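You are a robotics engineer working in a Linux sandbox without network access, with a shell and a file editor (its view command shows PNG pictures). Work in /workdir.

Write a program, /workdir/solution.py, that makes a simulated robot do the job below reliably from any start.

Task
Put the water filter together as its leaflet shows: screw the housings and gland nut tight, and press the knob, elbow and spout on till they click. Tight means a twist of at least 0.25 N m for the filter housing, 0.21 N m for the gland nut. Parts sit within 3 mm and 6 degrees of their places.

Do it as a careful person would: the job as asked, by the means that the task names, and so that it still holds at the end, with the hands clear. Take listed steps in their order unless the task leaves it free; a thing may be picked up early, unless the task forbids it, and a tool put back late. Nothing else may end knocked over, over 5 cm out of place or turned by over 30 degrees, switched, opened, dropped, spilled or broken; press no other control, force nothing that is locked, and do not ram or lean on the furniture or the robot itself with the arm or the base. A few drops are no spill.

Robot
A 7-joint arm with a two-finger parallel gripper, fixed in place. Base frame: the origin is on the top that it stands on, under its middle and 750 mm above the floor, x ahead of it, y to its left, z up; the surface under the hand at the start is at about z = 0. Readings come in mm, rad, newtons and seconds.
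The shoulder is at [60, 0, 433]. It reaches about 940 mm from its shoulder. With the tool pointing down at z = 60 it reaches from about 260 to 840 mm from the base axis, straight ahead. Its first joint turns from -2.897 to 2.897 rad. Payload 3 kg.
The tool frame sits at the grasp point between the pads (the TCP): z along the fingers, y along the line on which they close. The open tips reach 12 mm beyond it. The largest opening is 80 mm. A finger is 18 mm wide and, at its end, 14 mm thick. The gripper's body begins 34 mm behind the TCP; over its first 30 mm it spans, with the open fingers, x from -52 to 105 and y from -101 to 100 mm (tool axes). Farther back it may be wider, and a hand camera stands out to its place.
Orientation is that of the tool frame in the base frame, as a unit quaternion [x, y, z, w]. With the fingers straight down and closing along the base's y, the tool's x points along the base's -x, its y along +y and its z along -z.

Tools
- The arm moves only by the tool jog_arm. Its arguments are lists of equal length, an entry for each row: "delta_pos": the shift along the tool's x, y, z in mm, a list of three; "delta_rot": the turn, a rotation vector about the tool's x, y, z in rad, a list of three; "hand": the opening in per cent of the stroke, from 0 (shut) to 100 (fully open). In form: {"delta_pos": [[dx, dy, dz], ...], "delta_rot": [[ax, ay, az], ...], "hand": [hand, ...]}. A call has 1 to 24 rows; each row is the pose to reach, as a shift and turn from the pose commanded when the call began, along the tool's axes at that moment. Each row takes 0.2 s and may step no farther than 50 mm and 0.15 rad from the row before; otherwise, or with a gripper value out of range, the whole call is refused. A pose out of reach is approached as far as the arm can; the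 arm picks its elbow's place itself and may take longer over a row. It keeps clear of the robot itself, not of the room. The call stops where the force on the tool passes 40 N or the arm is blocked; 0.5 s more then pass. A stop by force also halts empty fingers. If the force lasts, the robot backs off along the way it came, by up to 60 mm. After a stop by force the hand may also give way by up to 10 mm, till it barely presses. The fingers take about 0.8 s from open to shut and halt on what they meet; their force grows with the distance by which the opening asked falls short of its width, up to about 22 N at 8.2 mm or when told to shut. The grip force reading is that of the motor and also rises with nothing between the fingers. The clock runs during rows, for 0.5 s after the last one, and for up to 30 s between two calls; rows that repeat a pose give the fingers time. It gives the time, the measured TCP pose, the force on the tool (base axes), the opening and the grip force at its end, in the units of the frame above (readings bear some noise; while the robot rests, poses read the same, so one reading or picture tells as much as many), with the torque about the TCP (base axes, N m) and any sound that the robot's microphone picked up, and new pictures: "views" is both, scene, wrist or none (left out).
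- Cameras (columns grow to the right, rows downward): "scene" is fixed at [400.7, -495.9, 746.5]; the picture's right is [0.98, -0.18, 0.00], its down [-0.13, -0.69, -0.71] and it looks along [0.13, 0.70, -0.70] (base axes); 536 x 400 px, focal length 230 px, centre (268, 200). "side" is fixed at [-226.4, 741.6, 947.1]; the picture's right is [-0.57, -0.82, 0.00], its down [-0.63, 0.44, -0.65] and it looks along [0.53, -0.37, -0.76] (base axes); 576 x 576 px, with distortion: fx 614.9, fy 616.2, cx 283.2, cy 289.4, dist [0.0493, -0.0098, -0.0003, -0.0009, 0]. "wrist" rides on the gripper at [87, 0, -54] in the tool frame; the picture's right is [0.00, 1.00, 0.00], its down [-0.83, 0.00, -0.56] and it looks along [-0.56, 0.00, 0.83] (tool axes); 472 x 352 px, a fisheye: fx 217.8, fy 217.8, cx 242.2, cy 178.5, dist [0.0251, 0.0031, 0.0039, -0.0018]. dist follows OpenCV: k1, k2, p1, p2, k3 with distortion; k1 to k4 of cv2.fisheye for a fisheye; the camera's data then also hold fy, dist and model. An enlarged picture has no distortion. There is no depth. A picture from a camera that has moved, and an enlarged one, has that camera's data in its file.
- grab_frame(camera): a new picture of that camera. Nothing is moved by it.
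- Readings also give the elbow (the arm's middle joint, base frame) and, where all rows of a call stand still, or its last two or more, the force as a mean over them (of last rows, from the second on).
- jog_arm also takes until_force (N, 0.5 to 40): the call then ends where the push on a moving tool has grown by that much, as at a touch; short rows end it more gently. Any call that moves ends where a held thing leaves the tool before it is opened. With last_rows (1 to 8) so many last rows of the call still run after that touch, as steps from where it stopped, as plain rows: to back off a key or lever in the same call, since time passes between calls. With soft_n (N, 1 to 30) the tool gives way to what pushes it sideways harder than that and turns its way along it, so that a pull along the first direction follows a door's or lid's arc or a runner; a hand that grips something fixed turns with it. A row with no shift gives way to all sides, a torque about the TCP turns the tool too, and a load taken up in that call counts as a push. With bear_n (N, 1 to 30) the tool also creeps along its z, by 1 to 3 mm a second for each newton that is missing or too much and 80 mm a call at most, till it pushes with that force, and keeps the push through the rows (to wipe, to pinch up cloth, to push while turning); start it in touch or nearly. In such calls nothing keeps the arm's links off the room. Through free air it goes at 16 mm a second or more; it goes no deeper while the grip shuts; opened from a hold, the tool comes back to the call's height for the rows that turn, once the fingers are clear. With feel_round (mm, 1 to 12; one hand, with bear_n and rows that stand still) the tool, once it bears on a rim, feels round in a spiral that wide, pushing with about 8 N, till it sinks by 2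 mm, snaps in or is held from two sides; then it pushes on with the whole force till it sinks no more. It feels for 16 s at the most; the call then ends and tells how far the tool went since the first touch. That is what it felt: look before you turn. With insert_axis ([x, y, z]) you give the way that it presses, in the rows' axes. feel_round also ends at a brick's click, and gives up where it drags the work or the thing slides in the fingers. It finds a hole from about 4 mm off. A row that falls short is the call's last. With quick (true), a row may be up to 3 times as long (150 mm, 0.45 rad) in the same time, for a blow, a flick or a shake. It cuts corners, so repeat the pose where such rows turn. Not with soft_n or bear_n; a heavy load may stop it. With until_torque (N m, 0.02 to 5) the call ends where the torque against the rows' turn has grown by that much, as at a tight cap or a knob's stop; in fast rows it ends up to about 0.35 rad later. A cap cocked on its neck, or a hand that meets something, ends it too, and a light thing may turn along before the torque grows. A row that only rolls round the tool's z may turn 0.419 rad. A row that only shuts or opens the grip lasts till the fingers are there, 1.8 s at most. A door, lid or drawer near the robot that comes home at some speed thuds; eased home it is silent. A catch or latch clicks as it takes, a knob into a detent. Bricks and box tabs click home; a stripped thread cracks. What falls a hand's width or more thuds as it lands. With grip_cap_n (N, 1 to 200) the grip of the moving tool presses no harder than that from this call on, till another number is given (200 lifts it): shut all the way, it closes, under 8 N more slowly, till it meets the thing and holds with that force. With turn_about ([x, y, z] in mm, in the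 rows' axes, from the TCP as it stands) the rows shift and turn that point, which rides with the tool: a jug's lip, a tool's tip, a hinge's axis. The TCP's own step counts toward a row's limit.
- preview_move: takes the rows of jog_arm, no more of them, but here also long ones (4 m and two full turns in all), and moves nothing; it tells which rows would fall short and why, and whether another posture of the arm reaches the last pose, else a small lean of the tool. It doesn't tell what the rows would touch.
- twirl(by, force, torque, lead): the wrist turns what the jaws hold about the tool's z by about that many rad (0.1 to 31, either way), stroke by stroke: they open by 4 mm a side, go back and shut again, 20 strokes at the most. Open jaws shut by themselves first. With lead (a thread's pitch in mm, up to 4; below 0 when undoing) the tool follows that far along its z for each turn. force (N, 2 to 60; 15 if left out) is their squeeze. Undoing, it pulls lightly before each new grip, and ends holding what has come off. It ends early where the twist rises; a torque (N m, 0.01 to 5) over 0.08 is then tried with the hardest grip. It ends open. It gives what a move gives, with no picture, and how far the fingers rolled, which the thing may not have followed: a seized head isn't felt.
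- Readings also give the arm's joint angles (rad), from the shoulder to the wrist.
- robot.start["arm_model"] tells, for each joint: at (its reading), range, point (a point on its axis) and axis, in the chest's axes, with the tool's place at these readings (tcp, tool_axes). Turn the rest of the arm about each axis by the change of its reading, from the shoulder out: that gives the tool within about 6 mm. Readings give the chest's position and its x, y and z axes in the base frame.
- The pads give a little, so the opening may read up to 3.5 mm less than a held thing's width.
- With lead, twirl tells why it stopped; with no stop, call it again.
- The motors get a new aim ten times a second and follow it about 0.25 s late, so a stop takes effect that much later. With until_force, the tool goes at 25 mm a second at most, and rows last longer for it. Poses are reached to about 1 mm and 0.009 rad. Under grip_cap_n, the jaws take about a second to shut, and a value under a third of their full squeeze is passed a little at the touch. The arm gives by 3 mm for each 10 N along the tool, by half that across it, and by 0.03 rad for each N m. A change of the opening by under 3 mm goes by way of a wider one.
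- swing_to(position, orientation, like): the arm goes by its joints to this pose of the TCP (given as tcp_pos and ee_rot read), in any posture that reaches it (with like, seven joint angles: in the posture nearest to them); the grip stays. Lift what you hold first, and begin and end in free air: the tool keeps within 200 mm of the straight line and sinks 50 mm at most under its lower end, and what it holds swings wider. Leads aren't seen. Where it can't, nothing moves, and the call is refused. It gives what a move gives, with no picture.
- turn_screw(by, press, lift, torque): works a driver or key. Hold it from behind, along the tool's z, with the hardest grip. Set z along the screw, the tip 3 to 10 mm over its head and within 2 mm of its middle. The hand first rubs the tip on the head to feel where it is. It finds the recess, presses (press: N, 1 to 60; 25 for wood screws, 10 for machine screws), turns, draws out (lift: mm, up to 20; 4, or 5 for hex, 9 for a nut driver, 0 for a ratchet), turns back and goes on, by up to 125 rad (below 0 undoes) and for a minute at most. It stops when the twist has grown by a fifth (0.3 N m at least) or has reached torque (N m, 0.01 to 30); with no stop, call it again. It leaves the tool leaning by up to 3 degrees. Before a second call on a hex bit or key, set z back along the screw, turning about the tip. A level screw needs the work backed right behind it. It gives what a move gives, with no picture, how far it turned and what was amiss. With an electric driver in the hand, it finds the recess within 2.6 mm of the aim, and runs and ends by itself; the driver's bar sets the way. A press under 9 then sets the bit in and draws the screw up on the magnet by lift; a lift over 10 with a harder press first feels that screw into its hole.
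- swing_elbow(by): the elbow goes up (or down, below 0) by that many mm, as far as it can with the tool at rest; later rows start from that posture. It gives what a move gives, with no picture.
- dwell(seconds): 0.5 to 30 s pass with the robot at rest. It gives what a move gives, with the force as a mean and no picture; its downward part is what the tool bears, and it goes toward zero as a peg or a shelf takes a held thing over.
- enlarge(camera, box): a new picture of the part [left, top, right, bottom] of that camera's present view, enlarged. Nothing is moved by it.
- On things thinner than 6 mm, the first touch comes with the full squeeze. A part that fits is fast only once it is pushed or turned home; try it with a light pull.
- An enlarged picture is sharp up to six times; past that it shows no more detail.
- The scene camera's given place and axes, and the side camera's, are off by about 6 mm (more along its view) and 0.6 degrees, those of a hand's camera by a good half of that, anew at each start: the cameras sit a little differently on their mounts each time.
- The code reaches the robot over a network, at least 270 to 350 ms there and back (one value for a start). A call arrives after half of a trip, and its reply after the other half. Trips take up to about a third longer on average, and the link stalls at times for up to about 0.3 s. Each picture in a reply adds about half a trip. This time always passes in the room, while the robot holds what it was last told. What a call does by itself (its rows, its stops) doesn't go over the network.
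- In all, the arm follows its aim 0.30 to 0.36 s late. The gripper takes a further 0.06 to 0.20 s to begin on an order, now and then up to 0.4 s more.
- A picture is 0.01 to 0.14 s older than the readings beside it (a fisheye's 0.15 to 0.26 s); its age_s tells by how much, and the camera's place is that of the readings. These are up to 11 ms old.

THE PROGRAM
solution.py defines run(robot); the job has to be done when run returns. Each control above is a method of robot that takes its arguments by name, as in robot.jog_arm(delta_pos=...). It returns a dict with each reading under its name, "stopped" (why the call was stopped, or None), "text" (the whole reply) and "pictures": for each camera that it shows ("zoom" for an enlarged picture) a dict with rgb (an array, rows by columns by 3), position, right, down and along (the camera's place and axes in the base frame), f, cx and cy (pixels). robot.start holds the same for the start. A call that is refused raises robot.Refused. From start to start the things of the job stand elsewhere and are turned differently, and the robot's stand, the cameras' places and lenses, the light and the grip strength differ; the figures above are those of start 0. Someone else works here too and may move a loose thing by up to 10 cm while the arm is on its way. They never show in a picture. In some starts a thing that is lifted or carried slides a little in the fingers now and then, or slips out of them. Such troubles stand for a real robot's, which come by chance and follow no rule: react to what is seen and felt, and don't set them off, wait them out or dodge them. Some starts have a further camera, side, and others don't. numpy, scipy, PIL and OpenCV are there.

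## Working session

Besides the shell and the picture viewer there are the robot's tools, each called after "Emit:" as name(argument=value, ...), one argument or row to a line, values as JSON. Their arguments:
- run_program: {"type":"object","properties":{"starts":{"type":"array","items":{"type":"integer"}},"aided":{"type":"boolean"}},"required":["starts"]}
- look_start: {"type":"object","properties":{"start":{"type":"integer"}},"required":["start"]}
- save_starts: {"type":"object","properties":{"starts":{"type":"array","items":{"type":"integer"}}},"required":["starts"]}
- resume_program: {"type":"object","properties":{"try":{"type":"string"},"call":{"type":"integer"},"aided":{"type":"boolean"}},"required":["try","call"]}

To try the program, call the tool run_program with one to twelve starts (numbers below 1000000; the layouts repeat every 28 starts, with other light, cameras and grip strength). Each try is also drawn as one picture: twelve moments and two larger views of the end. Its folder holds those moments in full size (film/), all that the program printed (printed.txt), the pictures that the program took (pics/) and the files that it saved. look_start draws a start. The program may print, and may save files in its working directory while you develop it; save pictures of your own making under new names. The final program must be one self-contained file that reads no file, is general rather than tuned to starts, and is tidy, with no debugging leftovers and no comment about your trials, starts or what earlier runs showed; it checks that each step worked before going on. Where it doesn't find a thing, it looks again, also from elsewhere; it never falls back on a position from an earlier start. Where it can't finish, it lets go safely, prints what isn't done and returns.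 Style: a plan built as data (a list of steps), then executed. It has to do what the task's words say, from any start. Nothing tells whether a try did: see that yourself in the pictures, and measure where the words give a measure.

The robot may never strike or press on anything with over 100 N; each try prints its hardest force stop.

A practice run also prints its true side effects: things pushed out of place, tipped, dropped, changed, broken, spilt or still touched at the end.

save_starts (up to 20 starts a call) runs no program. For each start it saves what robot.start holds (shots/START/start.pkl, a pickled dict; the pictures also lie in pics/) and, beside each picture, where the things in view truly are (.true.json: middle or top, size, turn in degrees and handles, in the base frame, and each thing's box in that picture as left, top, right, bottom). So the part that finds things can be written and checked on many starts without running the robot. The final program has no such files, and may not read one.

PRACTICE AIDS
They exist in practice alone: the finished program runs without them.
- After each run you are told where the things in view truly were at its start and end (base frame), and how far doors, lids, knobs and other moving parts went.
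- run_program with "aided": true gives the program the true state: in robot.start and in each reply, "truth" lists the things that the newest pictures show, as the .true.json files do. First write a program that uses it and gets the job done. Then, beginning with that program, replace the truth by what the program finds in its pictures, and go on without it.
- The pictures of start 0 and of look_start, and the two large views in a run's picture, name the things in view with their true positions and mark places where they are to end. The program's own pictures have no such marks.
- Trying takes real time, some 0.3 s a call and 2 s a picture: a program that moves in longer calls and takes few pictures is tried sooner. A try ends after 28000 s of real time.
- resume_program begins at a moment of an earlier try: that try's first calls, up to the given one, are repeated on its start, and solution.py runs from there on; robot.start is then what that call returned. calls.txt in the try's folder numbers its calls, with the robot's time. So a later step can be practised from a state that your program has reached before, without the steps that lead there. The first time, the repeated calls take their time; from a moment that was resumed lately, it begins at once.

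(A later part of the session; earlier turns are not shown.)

View /workdir/runs/048_start200/film.png

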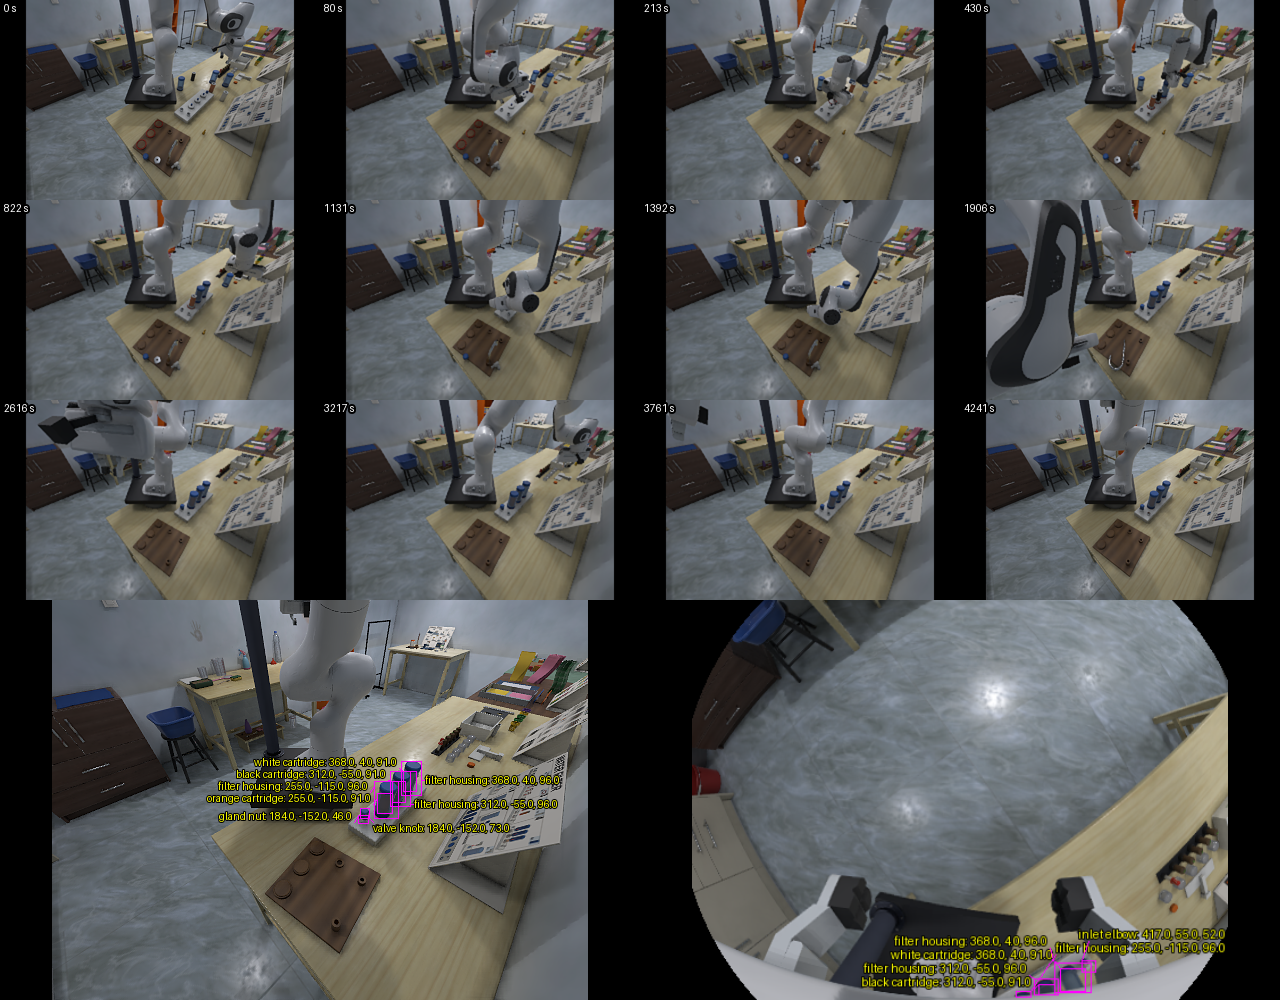

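```bash
cd /workdir && cmp solution.py tmp/solution_048.py && echo same && wc -l solution.py && ls runs | tail -15 && grep -n -i -E "open\(|pickle|truth|start [0-9]|trial|debug|imwrite|\.save" solution.py | head -20
```

```text
same
2103 solution.py
047_start60
047_start79
047_start8
048_start200
048_start201
048_start202
048_start203
048_start204
048_start205
048_start206
048_start207
048_start208
048_start209
048_start210
048_start211
```

```bash
cd /workdir && for s in 200 201 202 203 204 205 206 207 208 209 210 211; do echo "== $s"; cat runs/048_start$s/printed.txt | tail -25; done
```

```text
== 200
swivel spout: the swivel spout slipped out of the fingers
swivel spout: the swivel spout slipped out of the fingers
swivel spout: the swivel spout is nowhere to be seen
swivel spout: there is no clear way for the arm
swivel spout: the swivel spout is nowhere to be seen
swivel spout: the swivel spout is nowhere to be seen
Stopped: the swivel spout has been tried 6 times
Not done: swivel spout, press it in
== 201
white cartridge: the white cartridge does not sit as it should
valve knob: the hand cannot get at the valve knob
valve knob: the hand cannot get at the valve knob
valve knob: the hand cannot get at the valve knob
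valve knob: the hand cannot get at the valve knob
valve knob: the hand cannot get at the valve knob
valve knob: the hand cannot get at the valve knob
Stopped: the valve knob has been tried 6 times
Not done: valve knob, press it on
Not done: inlet elbow, press it in
Not done: swivel spout, press it in
== 202
== 203
valve knob: the valve knob would not go on
== 204
valve spindle: the valve spindle could not be carried to its place
== 205
filter housing 3: the fingers have lost the filter housing 3
filter housing 3: there is no room to turn the filter housing 3
filter housing 3: there is no room to turn the filter housing 3
filter housing 3: there is no room to turn the filter housing 3
filter housing 3: there is no room to turn the filter housing 3
== 206
== 207
== 208
== 209
== 210
inlet elbow: the inlet elbow slipped out of the fingers
== 211
orange cartridge: the orange cartridge does not sit as it should
inlet elbow: the inlet elbow slipped out of the fingers
```

```bash
cd /workdir && wc -l src/* && cat src/90_plan*
```

```text
   182 src/10_geometry.py
   141 src/20_kinematics.py
    79 src/25_outline.py
   203 src/30_parts.py
    75 src/40_arm.py
   212 src/45_vision.py
   125 src/47_room.py
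   171 src/50_planner.py
   209 src/60_scout.py
   181 src/70_grips.py
   444 src/80_fitter.py
    81 src/90_plan.py
  2103 total


# ---------------------------------------------------------------- the plan

@dataclass
class Step:
    text: str
    action: object
    part: str
    kind: Kind
    seat: Seat
    options: dict = field(default_factory=dict)


def on_base(at, foot, rims, let_go=None, facing=0.0):
    """A seat on the base, from the heights of the part's foot: at the end, on the rims on its way, and when it is let go."""
    let_go = let_go or foot
    return Seat("base", shift(*at, foot) @ turn(Z, facing * DEG), let_go - foot, max(rims) - let_go, min(rims) - let_go)


CARTRIDGES = [("white", "pale"), ("black", "black"), ("orange", "orange")]      # from the inlet end

PLAN = (
    [Step("lay it over its boss", Fitter.put_on, f"seal ring {k + 1}", RING, on_base(at, 32, (64, 48.5), 36))
     for k, at in enumerate(BOSSES)]
    + [Step("stand it on its pin", Fitter.put_on, f"{name} cartridge", cartridge(colour), on_base(at, 48.5, (64,)))
       for (name, colour), at in zip(CARTRIDGES, BOSSES)]
    + [Step("screw it tight", Fitter.screw_on, f"filter housing {k + 1}", HOUSING, on_base(at, 35.8, (133.5, 48.5), 45.3),
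            {"thread": HOUSING_THREAD}) for k, at in enumerate(BOSSES)]
    + [Step("stand it in the valve", Fitter.put_on, "valve spindle", SPINDLE, on_base(VALVE, 32, (50.5,))),
       Step("screw it tight", Fitter.screw_on, "gland nut", NUT, on_base(VALVE, 39, (76, 50.5), 43.4), {"thread": NUT_THREAD}),
       Step("press it on", Fitter.press_on, "valve knob", KNOB, on_base(VALVE, 64, (76,))),
       Step("press it in", Fitter.press_on, "inlet elbow", ELBOW, on_base(INLET, 32, (48,), facing=180)),
       Step("press it in", Fitter.press_on, "swivel spout", SPOUT, on_base(OUTLET, 32, (50.5,), facing=-90))])
TRIES = 6


def free_the_hand(fitter):
    """Set down what is held, and lift the hand clear."""
    arm = fitter.arm
    for rest in (fitter.upright, fitter.aside):
        with suppress(Trouble):
            if fitter.held:
                fitter.set_down(rest(fitter.held))
    if fitter.held:
        fitter.held.score = 0.0
        arm.line(up(-fitter.held.pose[2, 3], arm.aim), 2.5, until_force=4)
        fitter.let_go(LIFT)
    if arm.gap < STROKE - 2:
        arm.fingers(arm.gap + Hold.spare)
    arm.rise(max(190 - arm.aim[2, 3], 0))
    arm.fingers(STROKE)


def carry_out(fitter, step, part):
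    """Do a step; after a trouble, look at the base and the board anew and try again."""
    fitter.shunned, fitter.rested = [], []
    for tried in range(1, TRIES + 1):
        try:
            for carrier in (fitter.room.base, fitter.room.board) if tried > 1 else ():
                fitter.scout.track_down(carrier)
            return step.action(fitter, part, step.seat, **step.options)
        except (Trouble, fitter.arm.robot.Refused) as trouble:
            print(f"{step.part}: {trouble}")
            free_the_hand(fitter)
    raise Trouble(f"the {step.part} has been tried {TRIES} times")


def run(robot):
    parts = [Thing(step.part, step.kind) for step in PLAN]
    fitter, done = Fitter(robot, parts), 0
    try:
        fitter.scout.take_stock()
        for step, part in zip(PLAN, parts):
            carry_out(fitter, step, part)
            done += 1
        free_the_hand(fitter)
    except (Trouble, robot.Refused) as trouble:
        print(f"Stopped: {trouble}")
    for step in PLAN[done:]:
        print(f"Not done: {step.part}, {step.text}")
```

```bash
cd /workdir && ls runs/048_start200 && awk '{print}' runs/048_start200/calls.txt | sed -n '1,3p' | cut -c1-300 && grep -n "" runs/048_start200/calls.txt | awk -F'[ ]+' '{print}' | grep -v enlarge | awk 'NR>0' | cut -c1-200 | awk '{ if ($0 ~ /19[0-9][0-9]\.|18[0-9][0-9]\.|20[0-9][0-9]\./) print }' | head -120
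```

```text
calls.txt
film
film.png
pics
printed.txt
solution.py
1 1.6 s jog_arm
2 7.3 s swing_to
3 9.8 s swing_to
698:698 1808.8 s swing_to
699:699 1811.2 s swing_to
700:700 1812.4 s jog_arm
702:702 1815.4 s swing_to
703:703 1816.6 s jog_arm
705:705 1821.1 s swing_to
706:706 1822.3 s jog_arm
708:708 1825.2 s swing_to
709:709 1827.2 s swing_to
710:710 1828.3 s jog_arm
712:712 1831.0 s swing_to
713:713 1832.2 s jog_arm
715:715 1836.2 s swing_to
716:716 1838.0 s swing_to
717:717 1839.2 s jog_arm
719:719 1844.3 s swing_to
720:720 1845.4 s jog_arm
722:722 1849.1 s swing_to
723:723 1851.7 s swing_to
724:724 1852.8 s jog_arm
726:726 1866.4 s jog_arm
727:727 1869.7 s swing_to
728:728 1871.4 s swing_to
729:729 1872.6 s jog_arm
731:731 1874.2 s jog_arm
732:732 1878.2 s jog_arm
734:734 1880.3 s jog_arm
735:735 1882.5 s jog_arm
736:736 1884.4 s jog_arm
737:737 1888.0 s jog_arm
738:738 1890.8 s jog_arm
740:740 1892.8 s jog_arm
741:741 1895.0 s jog_arm
742:742 1897.0 s jog_arm
743:743 1899.4 s jog_arm
744:744 1902.2 s swing_to
745:745 1903.3 s jog_arm
747:747 1906.4 s swing_to
748:748 1907.6 s jog_arm
750:750 1915.5 s jog_arm
751:751 1919.3 s swing_to
752:752 1921.0 s swing_to
753:753 1922.2 s jog_arm
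755:755 1923.8 s jog_arm
756:756 1928.0 s jog_arm
758:758 1929.9 s jog_arm
759:759 1932.1 s jog_arm
760:760 1933.9 s jog_arm
761:761 1939.3 s jog_arm
762:762 1940.8 s jog_arm
764:764 1943.6 s jog_arm
765:765 1947.2 s jog_arm
766:766 1948.6 s jog_arm
767:767 1950.2 s jog_arm
768:768 1952.5 s jog_arm
769:769 1954.4 s swing_to
770:770 1955.6 s jog_arm
772:772 1958.5 s swing_to
773:773 1959.7 s jog_arm
775:775 1969.4 s jog_arm
776:776 1973.3 s swing_to
777:777 1974.5 s jog_arm
779:779 1976.2 s jog_arm
780:780 1980.3 s jog_arm
782:782 1982.5 s jog_arm
783:783 1984.6 s jog_arm
784:784 1986.4 s jog_arm
785:785 1989.4 s jog_arm
786:786 1991.4 s jog_arm
787:787 1993.2 s jog_arm
788:788 1995.0 s jog_arm
789:789 1997.8 s swing_to
790:790 1999.4 s swing_to
791:791 2000.6 s jog_arm
793:793 2003.7 s swing_to
794:794 2004.9 s jog_arm
796:796 2019.6 s swing_to
797:797 2021.7 s jog_arm
799:799 2024.7 s swing_to
800:800 2025.8 s jog_arm
802:802 2030.2 s swing_to
803:803 2031.4 s jog_arm
805:805 2034.4 s swing_to
806:806 2035.6 s jog_arm
808:808 2038.3 s swing_to
809:809 2039.5 s jog_arm
811:811 2043.1 s swing_to
812:812 2044.2 s jog_arm
814:814 2056.5 s swing_to
815:815 2058.0 s swing_to
818:818 2060.9 s swing_to
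821:821 2063.9 s swing_to
824:824 2066.8 s swing_to
827:827 2069.7 s swing_to
830:830 2072.6 s swing_to
833:833 2075.5 s swing_to
836:836 2078.5 s swing_to
839:839 2081.4 s swing_to
842:842 2084.3 s swing_to
845:845 2091.6 s swing_to
846:846 2092.8 s swing_to
849:849 2095.7 s swing_to
852:852 2098.6 s swing_to
```

```bash
cd /workdir && cat tmp/sheet.py && python3 tmp/sheet.py 048_start200 720 816 tmp/a.png && python3 tmp/sheet.py 048_start201 655 695 tmp/b.png; sed -n '760,816p' runs/048_start200/calls.txt | tr '\n' ';'
```

```text
import sys,glob,cv2,numpy as np,json
d,a,b=sys.argv[1],int(sys.argv[2]),int(sys.argv[3]); fs=[(int(f.split('/')[-1].split('_')[0]),f) for f in glob.glob(f'/workdir/runs/{d}/pics/*_zoom.png')]
fs=[x for x in sorted(fs) if a<=x[0]<=b][:24]; ims=[]
for n,f in fs:
    im=cv2.resize(cv2.imread(f),(260,260)); cv2.putText(im,str(n),(4,18),0,.6,(0,0,255),2); ims.append(im)
while len(ims)%6: ims.append(ims[0]*0)
cv2.imwrite(sys.argv[4],np.vstack([np.hstack(ims[i:i+6]) for i in range(0,len(ims),6)]))
760 1933.9 s jog_arm;761 1939.3 s jog_arm;762 1940.8 s jog_arm;763 1941.1 s enlarge;764 1943.6 s jog_arm;765 1947.2 s jog_arm;766 1948.6 s jog_arm;767 1950.2 s jog_arm;768 1952.5 s jog_arm;769 1954.4 s swing_to;770 1955.6 s jog_arm;771 1955.9 s enlarge;772 1958.5 s swing_to;773 1959.7 s jog_arm;774 1960.0 s enlarge;775 1969.4 s jog_arm;776 1973.3 s swing_to;777 1974.5 s jog_arm;778 1974.8 s enlarge;779 1976.2 s jog_arm;780 1980.3 s jog_arm;781 1980.7 s enlarge;782 1982.5 s jog_arm;783 1984.6 s jog_arm;784 1986.4 s jog_arm;785 1989.4 s jog_arm;786 1991.4 s jog_arm;787 1993.2 s jog_arm;788 1995.0 s jog_arm;789 1997.8 s swing_to;790 1999.4 s swing_to;791 2000.6 s jog_arm;792 2001.0 s enlarge;793 2003.7 s swing_to;794 2004.9 s jog_arm;795 2005.2 s enlarge;796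 2019.6 s swing_to;797 2021.7 s jog_arm;798 2022.0 s enlarge;799 2024.7 s swing_to;800 2025.8 s jog_arm;801 2026.2 s enlarge;802 2030.2 s swing_to;803 2031.4 s jog_arm;804 2031.8 s enlarge;805 2034.4 s swing_to;806 2035.6 s jog_arm;807 2036.0 s enlarge;808 2038.3 s swing_to;809 2039.5 s jog_arm;810 2039.9 s enlarge;811 2043.1 s swing_to;812 2044.2 s jog_arm;813 2044.6 s enlarge;814 2056.5 s swing_to;815 2058.0 s swing_to;816 2058.4 s enlarge;
```

```bash
cd /workdir && cat src/80_fitter.py
```

```text
# ---------------------------------------------------------------- handling the parts

SLID, UNMOVED = (1e-3, 1e-3, 3, 1e-5, 1e-5, 1e-5), (0.1, 0.1, 0.1, 1e-5, 1e-5, 1e-5)
FEELS = ((0, 3), (0, 4), (4.5, 3), (-4.5, 3))      # searches for a hole: how far aside along the pads, and how wide
FULL_SQUEEZE = 200
AWKWARD = 30.0            # the cost from which on a new grip on the way is weighed
LAST_RESORT = 160.0       # what it costs to put a part aside without knowing how it will come to lie
SIDESTEPS = np.array([shift(0, side * step, 0) @ turn(Z, angle * DEG)
                      for step in range(8, 38, 3) for angle in (0, 1.5, -1.5, 3, -3) for side in (1, -1)])
MISSES = np.array([np.eye(4), shift(0, 6, 0), shift(0, -6, 0), turn(Z, DEG), turn(Z, -DEG)])      # of a base that is moved


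@dataclass
class Thread:
    """A screw joint, and the holds and stroke angles with which it can be turned."""
    length: float
    pitch: float
    tight: float          # N m
    squeeze: float        # N
    holds: list
    spans: tuple


HOUSING_THREAD = Thread(9.5, 3.0, 0.25, 16, holds(54.6, 104, (0,), spare=9), (3.0, 1.6, 0.8))
NUT_THREAD = Thread(4.4, 1.45, 0.21, 32, holds(30.6, 12, (0, 12, 20, 28, 36, 44, 50), spare=9), (1.0, 0.7, 0.45, 0.25))


class Fitter:
    """Takes parts up and puts them on. `grip` is the tool's pose in the frame of the part that it holds."""

    def __init__(self, robot, parts):
        self.arm, self.room = Arm(robot), Room(parts)
        self.scout = Scout(self.arm, self.room)
        self.held = self.hold = self.grip = self.taken_at = None
        self.shunned = []     # postures from which the present step has gone wrong
        self.rested = []      # poses at which its part has been set down

    def toll(self, joints):
        """What it costs to bring the empty hand to a posture."""
        return 0.4 * travel(joints, self.arm.joints) + 6 * sum(travel(joints, other) < 0.7 for other in self.shunned)

    def staleness(self, poses):
        """What it costs to set the part down as it has been set down before."""
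        return sum((6.0 * (apart(poses, pose, 40) < 25) for pose in self.rested), np.zeros(len(poses)))

    def goal(self, part, seat):
        carrier = getattr(self.room, seat.on)
        return Goal(up(seat.let_go, carrier.pose @ seat.pose @ part.kind.spins), seat)

    def on_the_table(self, part, rests):
        """The part in any of the resting poses, at the clearest places on the board or where parts have stood."""
        room = self.room
        spots = [spot for spot in room.spots if np.linalg.norm(spot - room.base.middle) < 350]
        spots = np.array(spots + list(apply(room.board.pose, BOARD_SPOTS)))
        spots = spots[unlike(spots / 60, 1000 * (room.space(spots, part) < part.kind.size) - room.handiness(spots, part), 4)]
        if part.kind.size < SMALL:
            spots = np.concatenate([spots, apply(room.board.pose, PEDESTALS)])
        centred = shift(-apply(rests, part.kind.middle) * (1, 1, 0)) @ rests
        poses = (shift(spots)[:, None] @ centred).reshape(-1, 4, 4)
        free = clearance(apply(poses, part.kind.balls[:, :3]), part.kind.balls[:, 3], room.in_sight(part)) > -1
        return Goal(poses[free], ON_THE_TABLE, self.staleness(poses[free]))

    def upright(self, part):
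        """Where the part can be stood upright, a short one on its head as well."""
        if part.kind in STANDS:
            poses = self.room.board.pose @ STANDS[part.kind].pose @ headings(24)
            return Goal(poses, STANDS[part.kind], self.staleness(poses))
        ways_up = [np.eye(4)] + [part.kind.end_for_end] * (part.kind in FACES)
        return self.on_the_table(part, np.concatenate([headings(12) @ way for way in ways_up]))

    def lying(self, part):
        rests = part.kind.rests[part.kind.rests[:, 2, 2] < 0.5]
        return self.on_the_table(part, rests @ turn(Z, part.kind.symmetric * math.pi / 2))

    def aside(self, part):
        """Anywhere in the open, the same way up as now."""
        return self.on_the_table(part, headings(12) @ part.kind.grounded(part.pose))

    def prepare(self, part, seat):
        """How to take the part up, and where to: its seat, or first a place where it can be gripped better."""
        goal, solids = self.goal(part, seat), self.room.obstacles(part)
        rests, choices = [self.upright(part), self.lying(part)], []

        def offer(goals, limit):
            """Weigh these goals too; tells whether there is still no choice under the limit."""
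            choices.extend(filter(None, (choose(part, each, solids, self.toll, self.scout.rng) for each in goals)))
            return all(choice.cost > limit for choice in choices)

        if offer([goal], AWKWARD) and offer(priced(part.kind, goal, rests, solids), LAST_RESORT):
            rest = priced(part.kind, goal, [*rests, self.aside(part)], solids)[-1]
            extra = LAST_RESORT + np.minimum(rest.extra, LAST_RESORT) / 4 + self.staleness(rest.poses)
            offer([replace(rest, extra=extra, holds=holds_as_it_lies(part, solids))], np.inf)
        return min(choices, key=lambda choice: choice.cost, default=None)

    def draw_out(self, part):
        """Draw a part that the fingers cannot get round towards the open, with their shut tips on top of it."""
        arm, part.score = self.arm, 0.0
        station = choose_drag(part, self.room, self.toll)
        if not station:
            raise Trouble(f"the hand cannot get at the {part.name}")
        end, begin = station.poses[[2, 4]]
        arm.fingers(0)
        self.scout.go(station.joints[-1])
        if arm.line(up(8, begin), 8, until_force=5) and not arm.line(up(-3, begin), 1, until_force=3):
            arm.line(up(-1.5, arm.pose))
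            arm.line(up(arm.aim[2, 3] - end[2, 3], end), 4, until_force=14)
            part.pose = shift((arm.pose - begin)[:3, 3] * (0.7, 0.7, 0)) @ part.pose
        arm.rise(LIFT)
        arm.fingers(STROKE)

    def take(self, part, seat):
        """Find the part, grip it and lift it; returns the choice that was made for it."""
        arm, scout = self.arm, self.scout
        for _ in range(6):
            scout.find(part)
            choice = self.prepare(part, seat)
            if not choice:
                self.draw_out(part)
                continue
            part.pose, part.on, hold, pick = choice.pose, None, choice.hold, choice.carry.pick
            arm.fingers(hold.opening)
            scout.go(pick.joints[-1])
            arm.jog([arm.aim])
            views = [scout.look(part.middle, 100)]
            if not scout.blind_to(part, views[0]) and not scout.confirm(part, views):
                continue
            way = part.pose @ inverse(choice.pose) @ pick.poses
            if apart(way[0], pick.poses[0], 40) > 5:
                continue
            if arm.line(way[-1]) and self.reach(way[0]):
                views.append(scout.look(part.middle, 20 + part.kind.size))
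                in_place = scout.blind_to(part, views[1]) or scout.confirm(part, views)
                if in_place and apart(part.pose @ hold.tool, way[0], 20) < 3 and self.close_on(part, hold):
                    if self.move(stride(arm.aim, way[1], 5), until_force=12) and self.move(stride(way[1], way[-1], 15)):
                        return choice
                    self.move(stride(arm.aim, way[0], 4), until_force=4)
            self.held, part.score = None, 0.0
            self.shunned.append(pick.joints[-1])
            arm.fingers(hold.opening)
            arm.line(way[-1], 12)
        raise Trouble(f"the {part.name} could not be gripped")

    def reach(self, tool):
        """Bring the open fingers down round a part; it will do if their tips touch just short of the pose."""
        arm = self.arm
        return arm.line(tool, 5, until_force=5) or (apart(arm.pose, tool) < 3 and arm.line(up(0.6, arm.pose)))

    def close_on(self, part, hold):
        """Shut the fingers, which centre the part between them; tells whether they hold it."""
        self.arm.jog([self.arm.aim], [0], grip_cap_n=FULL_SQUEEZE)
        if not -4.5 < self.arm.gap - hold.width < 2:
            return False
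        off = inverse(self.arm.pose) @ part.pose @ hold.tool
        self.grip = hold.tool @ inverse(shift(off[:3, 3] * (1, 0, 1)) @ turn(Y, rotvec(off)[1]))
        self.held, self.hold, self.taken_at = part, hold, self.arm.pose
        return True

    def move(self, rows, **options):
        """Jog with a part in the fingers; tells whether all rows were run."""
        arm, part = self.arm, self.held
        done = arm.jog(rows, **options)
        part.pose = arm.pose @ inverse(self.grip)
        if "left the tool" in arm.stopped or arm.gap < self.hold.width - 5:
            part.pose, part.score, self.held = up(-part.pose[2, 3], part.pose), 0.0, None
            raise Trouble(f"the {part.name} slipped out of the fingers")
        return done

    def plan_carry(self, goal):
        """A carry from the present posture to the goal; None if there is none."""
        arm, solids = self.arm, self.room.obstacles(self.held)
        here, balls = Station(0, arm.pose[None], arm.joints[None], 0.0), loaded_hand(self.held.kind, self.grip, self.hold.width)
        places = workable(goal.poses @ self.grip, goal.rise, solids, self.hold.opening, goal.extra)
        ends = np.reshape([place.joints[-1] for place in places], (-1, 7))
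        tries = unlike(ends, [place.cost + self.toll(place.joints[-1]) for place in places], 10)
        return next(filter(None, (carrying([here], places[k], solids, balls, self.scout.rng) for k in tries)), None)

    def bring(self, goal, carry):
        """Bring the held part over one of the goal's poses, and return that pose.
        Where the arm cannot go on, it goes back the way that it came and tries another."""
        arm = self.arm
        for _ in range(3):
            carry = carry or self.plan_carry(goal)
            if not carry:
                break
            rows = [arm.aim] + stride(arm.aim, carry.rows[0]) + list(carry.rows[1:])
            if self.move(rows[1:]):
                return goal.poses[carry.place.index]
            done = apart(np.array(rows), arm.pose).argmin()
            self.move(stride(arm.aim, rows[done]) + rows[:done][::-1])
            self.shunned += [carry.pick.joints[-1], carry.place.joints[-1]]
            carry = None
        raise Trouble(f"the {self.held.name} could not be carried to its place")

    def notice_slide(self, view):
        """See whether the held part has slid between the fingers, along any way that was down since it was taken up."""
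        part, tool, others = self.held, self.arm.pose, self.room.in_sight(self.held)

        def merit(pose):
            return score(part.kind, pose, [view], others, ignore=tool[:3, 1])

        unmoved = max(merit(part.pose), merit(fit(part.kind, part.pose, [view], others, UNMOVED, 1.5)))
        once_up = (tool @ inverse(self.taken_at))[:3, 2]
        ways = unit(np.linspace(Z, once_up, 1 + round(between(Z, once_up) / 0.4)))
        slid = max((fit(part.kind, shift(-depth * way) @ part.pose, [view], others, SLID, 3, aligning(Z, way))
                    for way in ways for depth in range(1, 22, 4)), key=merit)
        if merit(slid) > 1.33 * unmoved + 0.02 and apart(slid, part.pose) > 2:
            part.pose, self.grip = slid, inverse(slid) @ tool

    def sight(self, pose, seat):
        """From just above, see where the seat is and how the part sits in the fingers; returns the part's goal."""
        arm, part = self.arm, self.held
        hover = up(seat.entry + HOVER, pose @ self.grip)
        if not self.move(stride(arm.aim, hover, 12) + [hover], until_force=5):
            self.move([up(8, arm.aim)] * 2)
        view = self.scout.look(part.pose[:3, 3], 150)
        self.notice_slide(view)
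        if seat.on:
            carrier = getattr(self.room, seat.on)
            pose = inverse(carrier.pose) @ pose
            self.room.locate(carrier, [view])
            pose = carrier.pose @ pose
        return pose

    def sink(self, tool, force):
        """Go straight down to a little under the height of a tool pose, or till a touch; returns the height left."""
        arm = self.arm
        self.move(stride(arm.aim, up(tool[2, 3] - 2 - arm.aim[2, 3], arm.aim), 2.5), until_force=force)
        return arm.pose[2, 3] - tool[2, 3]

    def enter(self, tool, seat, radius):
        """Go down, and rub round with a light push on each rim that is met; tells whether the part has got in."""
        arm, height, doubt = self.arm, self.sink(tool, 4), max(0.3 * seat.rim, 2.5)
        while height > max(seat.rim - doubt, 2.8) and not self.clicked():
            self.move([arm.aim] * 3, bear_n=2.5, feel_round=radius, insert_axis=(-arm.aim[2, :3]).round(3).tolist())
            height, before = arm.pose[2, 3] - tool[2, 3], height
            if height > before - 2:
                if "sank" not in arm.stopped:
                    return False
                break
        if height > 2.8 and not self.clicked():
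            height = self.sink(tool, 8)
        return height < 2.8 or abs(height - seat.rim) > doubt or self.clicked()

    def lower(self, pose, seat):
        """Lower the held part to a pose; where it finds no way in, try again a little aside. Tells whether it is there."""
        arm, tool = self.arm, pose @ self.grip
        self.move(stride(arm.aim, up(seat.entry + 12, tool), 4))
        if not seat.on:
            self.sink(tool, 4)
            return True
        for aside, radius in FEELS:
            over = shift(aside * unit(np.cross(tool[:3, 1], Z))) @ up(arm.aim[2, 3] - tool[2, 3], tool)
            if apart(over, arm.aim) > 0.5 and not self.move(stride(arm.aim, over, 3), until_force=7):
                break
            if self.enter(tool, seat, radius):
                return True
            self.move([up(5, arm.aim)] * 2)
        return False

    def click(self):
        """Press the held part down till it clicks; tells whether it has."""
        for force in (6, 10, 16, None):
            self.move([self.arm.aim])
            if self.clicked() or not force:
                return self.clicked()
            self.move(stride(self.arm.aim, up(-2 - force / 3, self.arm.aim), 1), until_force=force)

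    def clicked(self):
        latch = [sound for sound in self.arm.sounds if any(word in sound for word in ("snap", "click", "pop"))]
        return bool(latch) and "pop" not in latch[-1].split()[-1]

    def let_go(self, rise):
        """Open the fingers and go up; where they would catch on the part, draw them back first."""
        arm, solids, balls = self.arm, self.held.solids(), hand_balls(self.hold.opening)
        arm.fingers(self.hold.opening)
        self.held = None
        if clearance(apply(up(np.linspace(10, rise, 12), arm.aim), balls[:, :3]), balls[:, 3], solids).min() < 0:
            arm.line(arm.aim @ shift(0, 0, -20), 4, until_force=8)
        arm.rise(rise)

    def set_down(self, goal, carry=None, clicks=False):
        """Carry the held part to the goal, put it on and let go."""
        arm, part, seat = self.arm, self.held, goal.seat
        pose = self.bring(goal, carry)
        for _ in range(2):
            pose = self.sight(pose, seat)
            arm.sounds.clear()
            if self.lower(pose, seat) and (not clicks or self.click()):
                self.let_go(goal.rise)
                self.rested.append(pose)
                part.pose, part.score, part.on = pose, LIKELY, getattr(self.room, seat.on, None)
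                return
            self.move(stride(arm.aim, up(seat.entry + HOVER - part.pose[2, 3] + pose[2, 3], arm.aim), 4))
        raise Trouble(f"the {part.name} would not go on")

    def check(self, part, seat, height=0.0):
        """See that the part sits on its seat, or that much above it."""
        room, scout = self.room, self.scout
        part.on, view = None, scout.look(part.middle, 150)
        scout.locate(room.base, view)
        part.pose = place = up(height, room.base.pose @ seat.pose)

        def sits():
            ends = np.outer((0, 2), part.kind.middle)
            return np.linalg.norm(apply(part.pose, ends) - apply(place, ends), axis=-1).max() < 3

        if not (scout.confirm(part, [view]) and sits() or scout.inspect(part) and sits()):
            raise Trouble(f"the {part.name} does not sit as it should")
        part.pose, part.score, part.on = place, 1.0, room.base

    def deliver(self, part, seat, clicks=False):
        """Bring a part to its seat, setting it down for a new grip on the way where that is needed."""
        self.make_room(part, seat)
        for _ in range(8):
            choice = self.take(part, seat)
            self.set_down(choice.goal, choice.carry, clicks and choice.goal.seat is seat)
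            if choice.goal.seat is seat:
                return
        raise Trouble(f"no grip on the {part.name} suits its seat")

    def put_on(self, part, seat):
        self.deliver(part, seat)
        self.check(part, seat)

    def press_on(self, part, seat):
        self.deliver(part, seat, clicks=True)
        self.scout.locate(self.room.base, self.scout.look(part.middle, 150))
        if not self.clicked():
            raise Trouble(f"the {part.name} came loose again")

    def screw_on(self, part, seat, thread):
        """Put a part on its thread unless it is there, and turn it tight."""
        if part.on is not self.room.base:
            self.deliver(part, seat)
            self.check(part, seat, thread.length)
        self.tighten(part, seat, thread)

    def tighten(self, part, seat, thread):
        """Turn a part clockwise, stroke by stroke, till it is tight."""
        arm, base = self.arm, self.room.base
        strokes = choose_strokes(thread, base.pose @ seat.pose, self.room.obstacles(part), self.toll)
        if not strokes:
            raise Trouble(f"there is no room to turn the {part.name}")
        hold, station, span = strokes
        begin, opening, twists = inverse(base.pose) @ station.poses[6], hold.opening, []
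        height = part.pose[2, 3] - seat.pose[2, 3]
        arm.fingers(opening)
        self.scout.go(station.joints[-1])
        self.shunned.append(station.joints[-1])
        if not self.reach(up(height, base.pose @ begin)):
            raise Trouble(f"the fingers met something beside the {part.name}")
        while not is_tight(twists, thread):
            if height < -1.5 * thread.pitch:
                raise Trouble(f"the {part.name} does not get tight")
            tool = up(max(height, 0), base.pose @ begin)
            rows = [arm.aim] + stride(arm.aim, tool) + [tool] * 3
            arm.jog(rows, [opening] * (len(rows) - 1) + [0], grip_cap_n=thread.squeeze)
            if abs(arm.gap - hold.width) > 5:
                raise Trouble(f"the fingers have lost the {part.name}")
            self.give_way()
            turned = self.stroke(up(max(height, 0), base.pose @ begin), (base.pose @ seat.pose)[:3, 3], span, thread, twists)
            height -= turned * thread.pitch / math.tau
            self.give_way()
            part.pose = up(max(height, 0), base.pose @ seat.pose)
        if height > 1.2 * thread.pitch:
            raise Trouble(f"the {part.name} sticks on its thread")
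        part.pose = base.pose @ seat.pose
        arm.fingers(opening)
        arm.rise(LIFT)
        self.scout.locate(base, self.scout.look(part.middle, 150))

    def gets_at(self, part, seat, pose):
        """Whether the hand could put the part on its seat with the base at a pose."""
        room, before = self.room, self.room.base.pose
        room.move(room.base, pose)
        goal, solids = self.goal(part, seat), room.obstacles(part)
        room.move(room.base, before)
        return any(workable(goal.poses @ hold.tool, goal.rise, solids, hold.opening) for hold in part.kind.holds)

    def make_room(self, part, seat):
        """Where the hand cannot get at a seat, move the base a little aside, first one end and then the other."""
        room, base = self.room, self.room.base
        housings = [rider for rider in room.riders(base) if rider.kind is HOUSING]

        def helps(pose):
            return (apart(pose, room.home) < 40 and all(self.gets_at(part, seat, close) for close in pose @ MISSES)
                    and clearance(apply(pose[None], BASE_RIM), 0, room.in_sight(base, *room.riders(base)))[0] > 10)

        if not housings or self.gets_at(part, seat, base.pose):
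            return
        goal = next(filter(helps, base.pose @ SIDESTEPS), base.pose)
        for end in np.outer((-185, 185) * 3, X):
            pivot, left = apply(base.pose, -end), apply(inverse(base.pose) @ goal, end)[1]
            if abs(left) > 4:
                housing = max(housings, key=lambda housing: np.linalg.norm(housing.middle - pivot))
                self.swing_base(housing, about(pivot, turn(Z, left / end[0] / 2)))

    def swing_base(self, housing, motion):
        """Take the weight off one end of the base by a housing, and move it. The hand's turn can only tighten the housing."""
        arm, thread = self.arm, replace(HOUSING_THREAD, spans=(0.03 + max(-rotvec(motion)[2], 0),))
        strokes = choose_strokes(thread, housing.pose, self.room.obstacles(housing), self.toll,
                                 apply(motion, housing.middle) - housing.middle)
        if not strokes:
            raise Trouble("there is no room to move the base")
        hold, station, _ = strokes
        arm.fingers(hold.opening)
        self.scout.go(station.joints[-1])
        if self.reach(station.poses[6]):
            arm.jog([arm.aim], [0], grip_cap_n=28)
            for pose in (*up(9, station.poses[[6, 0]]), up(1, station.poses[0])):
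                arm.line(pose, 2, rest=1, until_force=25)
        arm.fingers(hold.opening)
        arm.rise(LIFT)
        self.scout.track_down(self.room.base)

    def give_way(self):
        """The base is loose: where a gripped part on it pushes the hand aside, it stands a little that way."""
        push, base = self.arm.force * (1, 1, 0), self.room.base
        self.room.move(base, shift(unit(push) * np.clip((np.linalg.norm(push) - 2) / 8, 0, 0.8)) @ base.pose)

    def stroke(self, begin, axis, span, thread, twists):
        """Turn on from a pose; where the twist rises, in small steps with a reading after each. Returns the angle."""
        arm, angle, wary = self.arm, 0.0, 2 * (max(twists[-2:], default=0) > 0.15)
        while angle < span - 0.02 and not is_tight(twists, thread):
            end = min(angle + 0.05, span) if wary else span
            angles = np.linspace(angle, end, math.ceil((end - angle) / 0.075) + 1)[1:]
            rows = up(-0.6 - angles * thread.pitch / math.tau, about(axis, turn(Z, -angles)) @ begin)
            if wary:
                arm.jog([rows[-1]] * 2)
            done = wary or arm.jog(rows, until_torque=thread.tight + 0.1)
            if not done and "torque" not in arm.stopped:
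                return angle + 0.1
            angle = end if done else max(-rotvec(arm.aim @ inverse(begin))[2], angle)
            twists.append(arm.moment[2])
            wary = 3 if not done or twists[-1] > 0.15 else max(wary - 1, 0)
        return angle


def is_tight(twists, thread):
    """Whether the twist is far over the mark, or has been over it time and again while the fingers slip."""
    shares = np.array(twists[-40:]) / thread.tight
    return (shares > 2.4).any() or (shares[-8:] > 1.8).sum() >= 2 or (shares > 1.2).sum() >= 6
```

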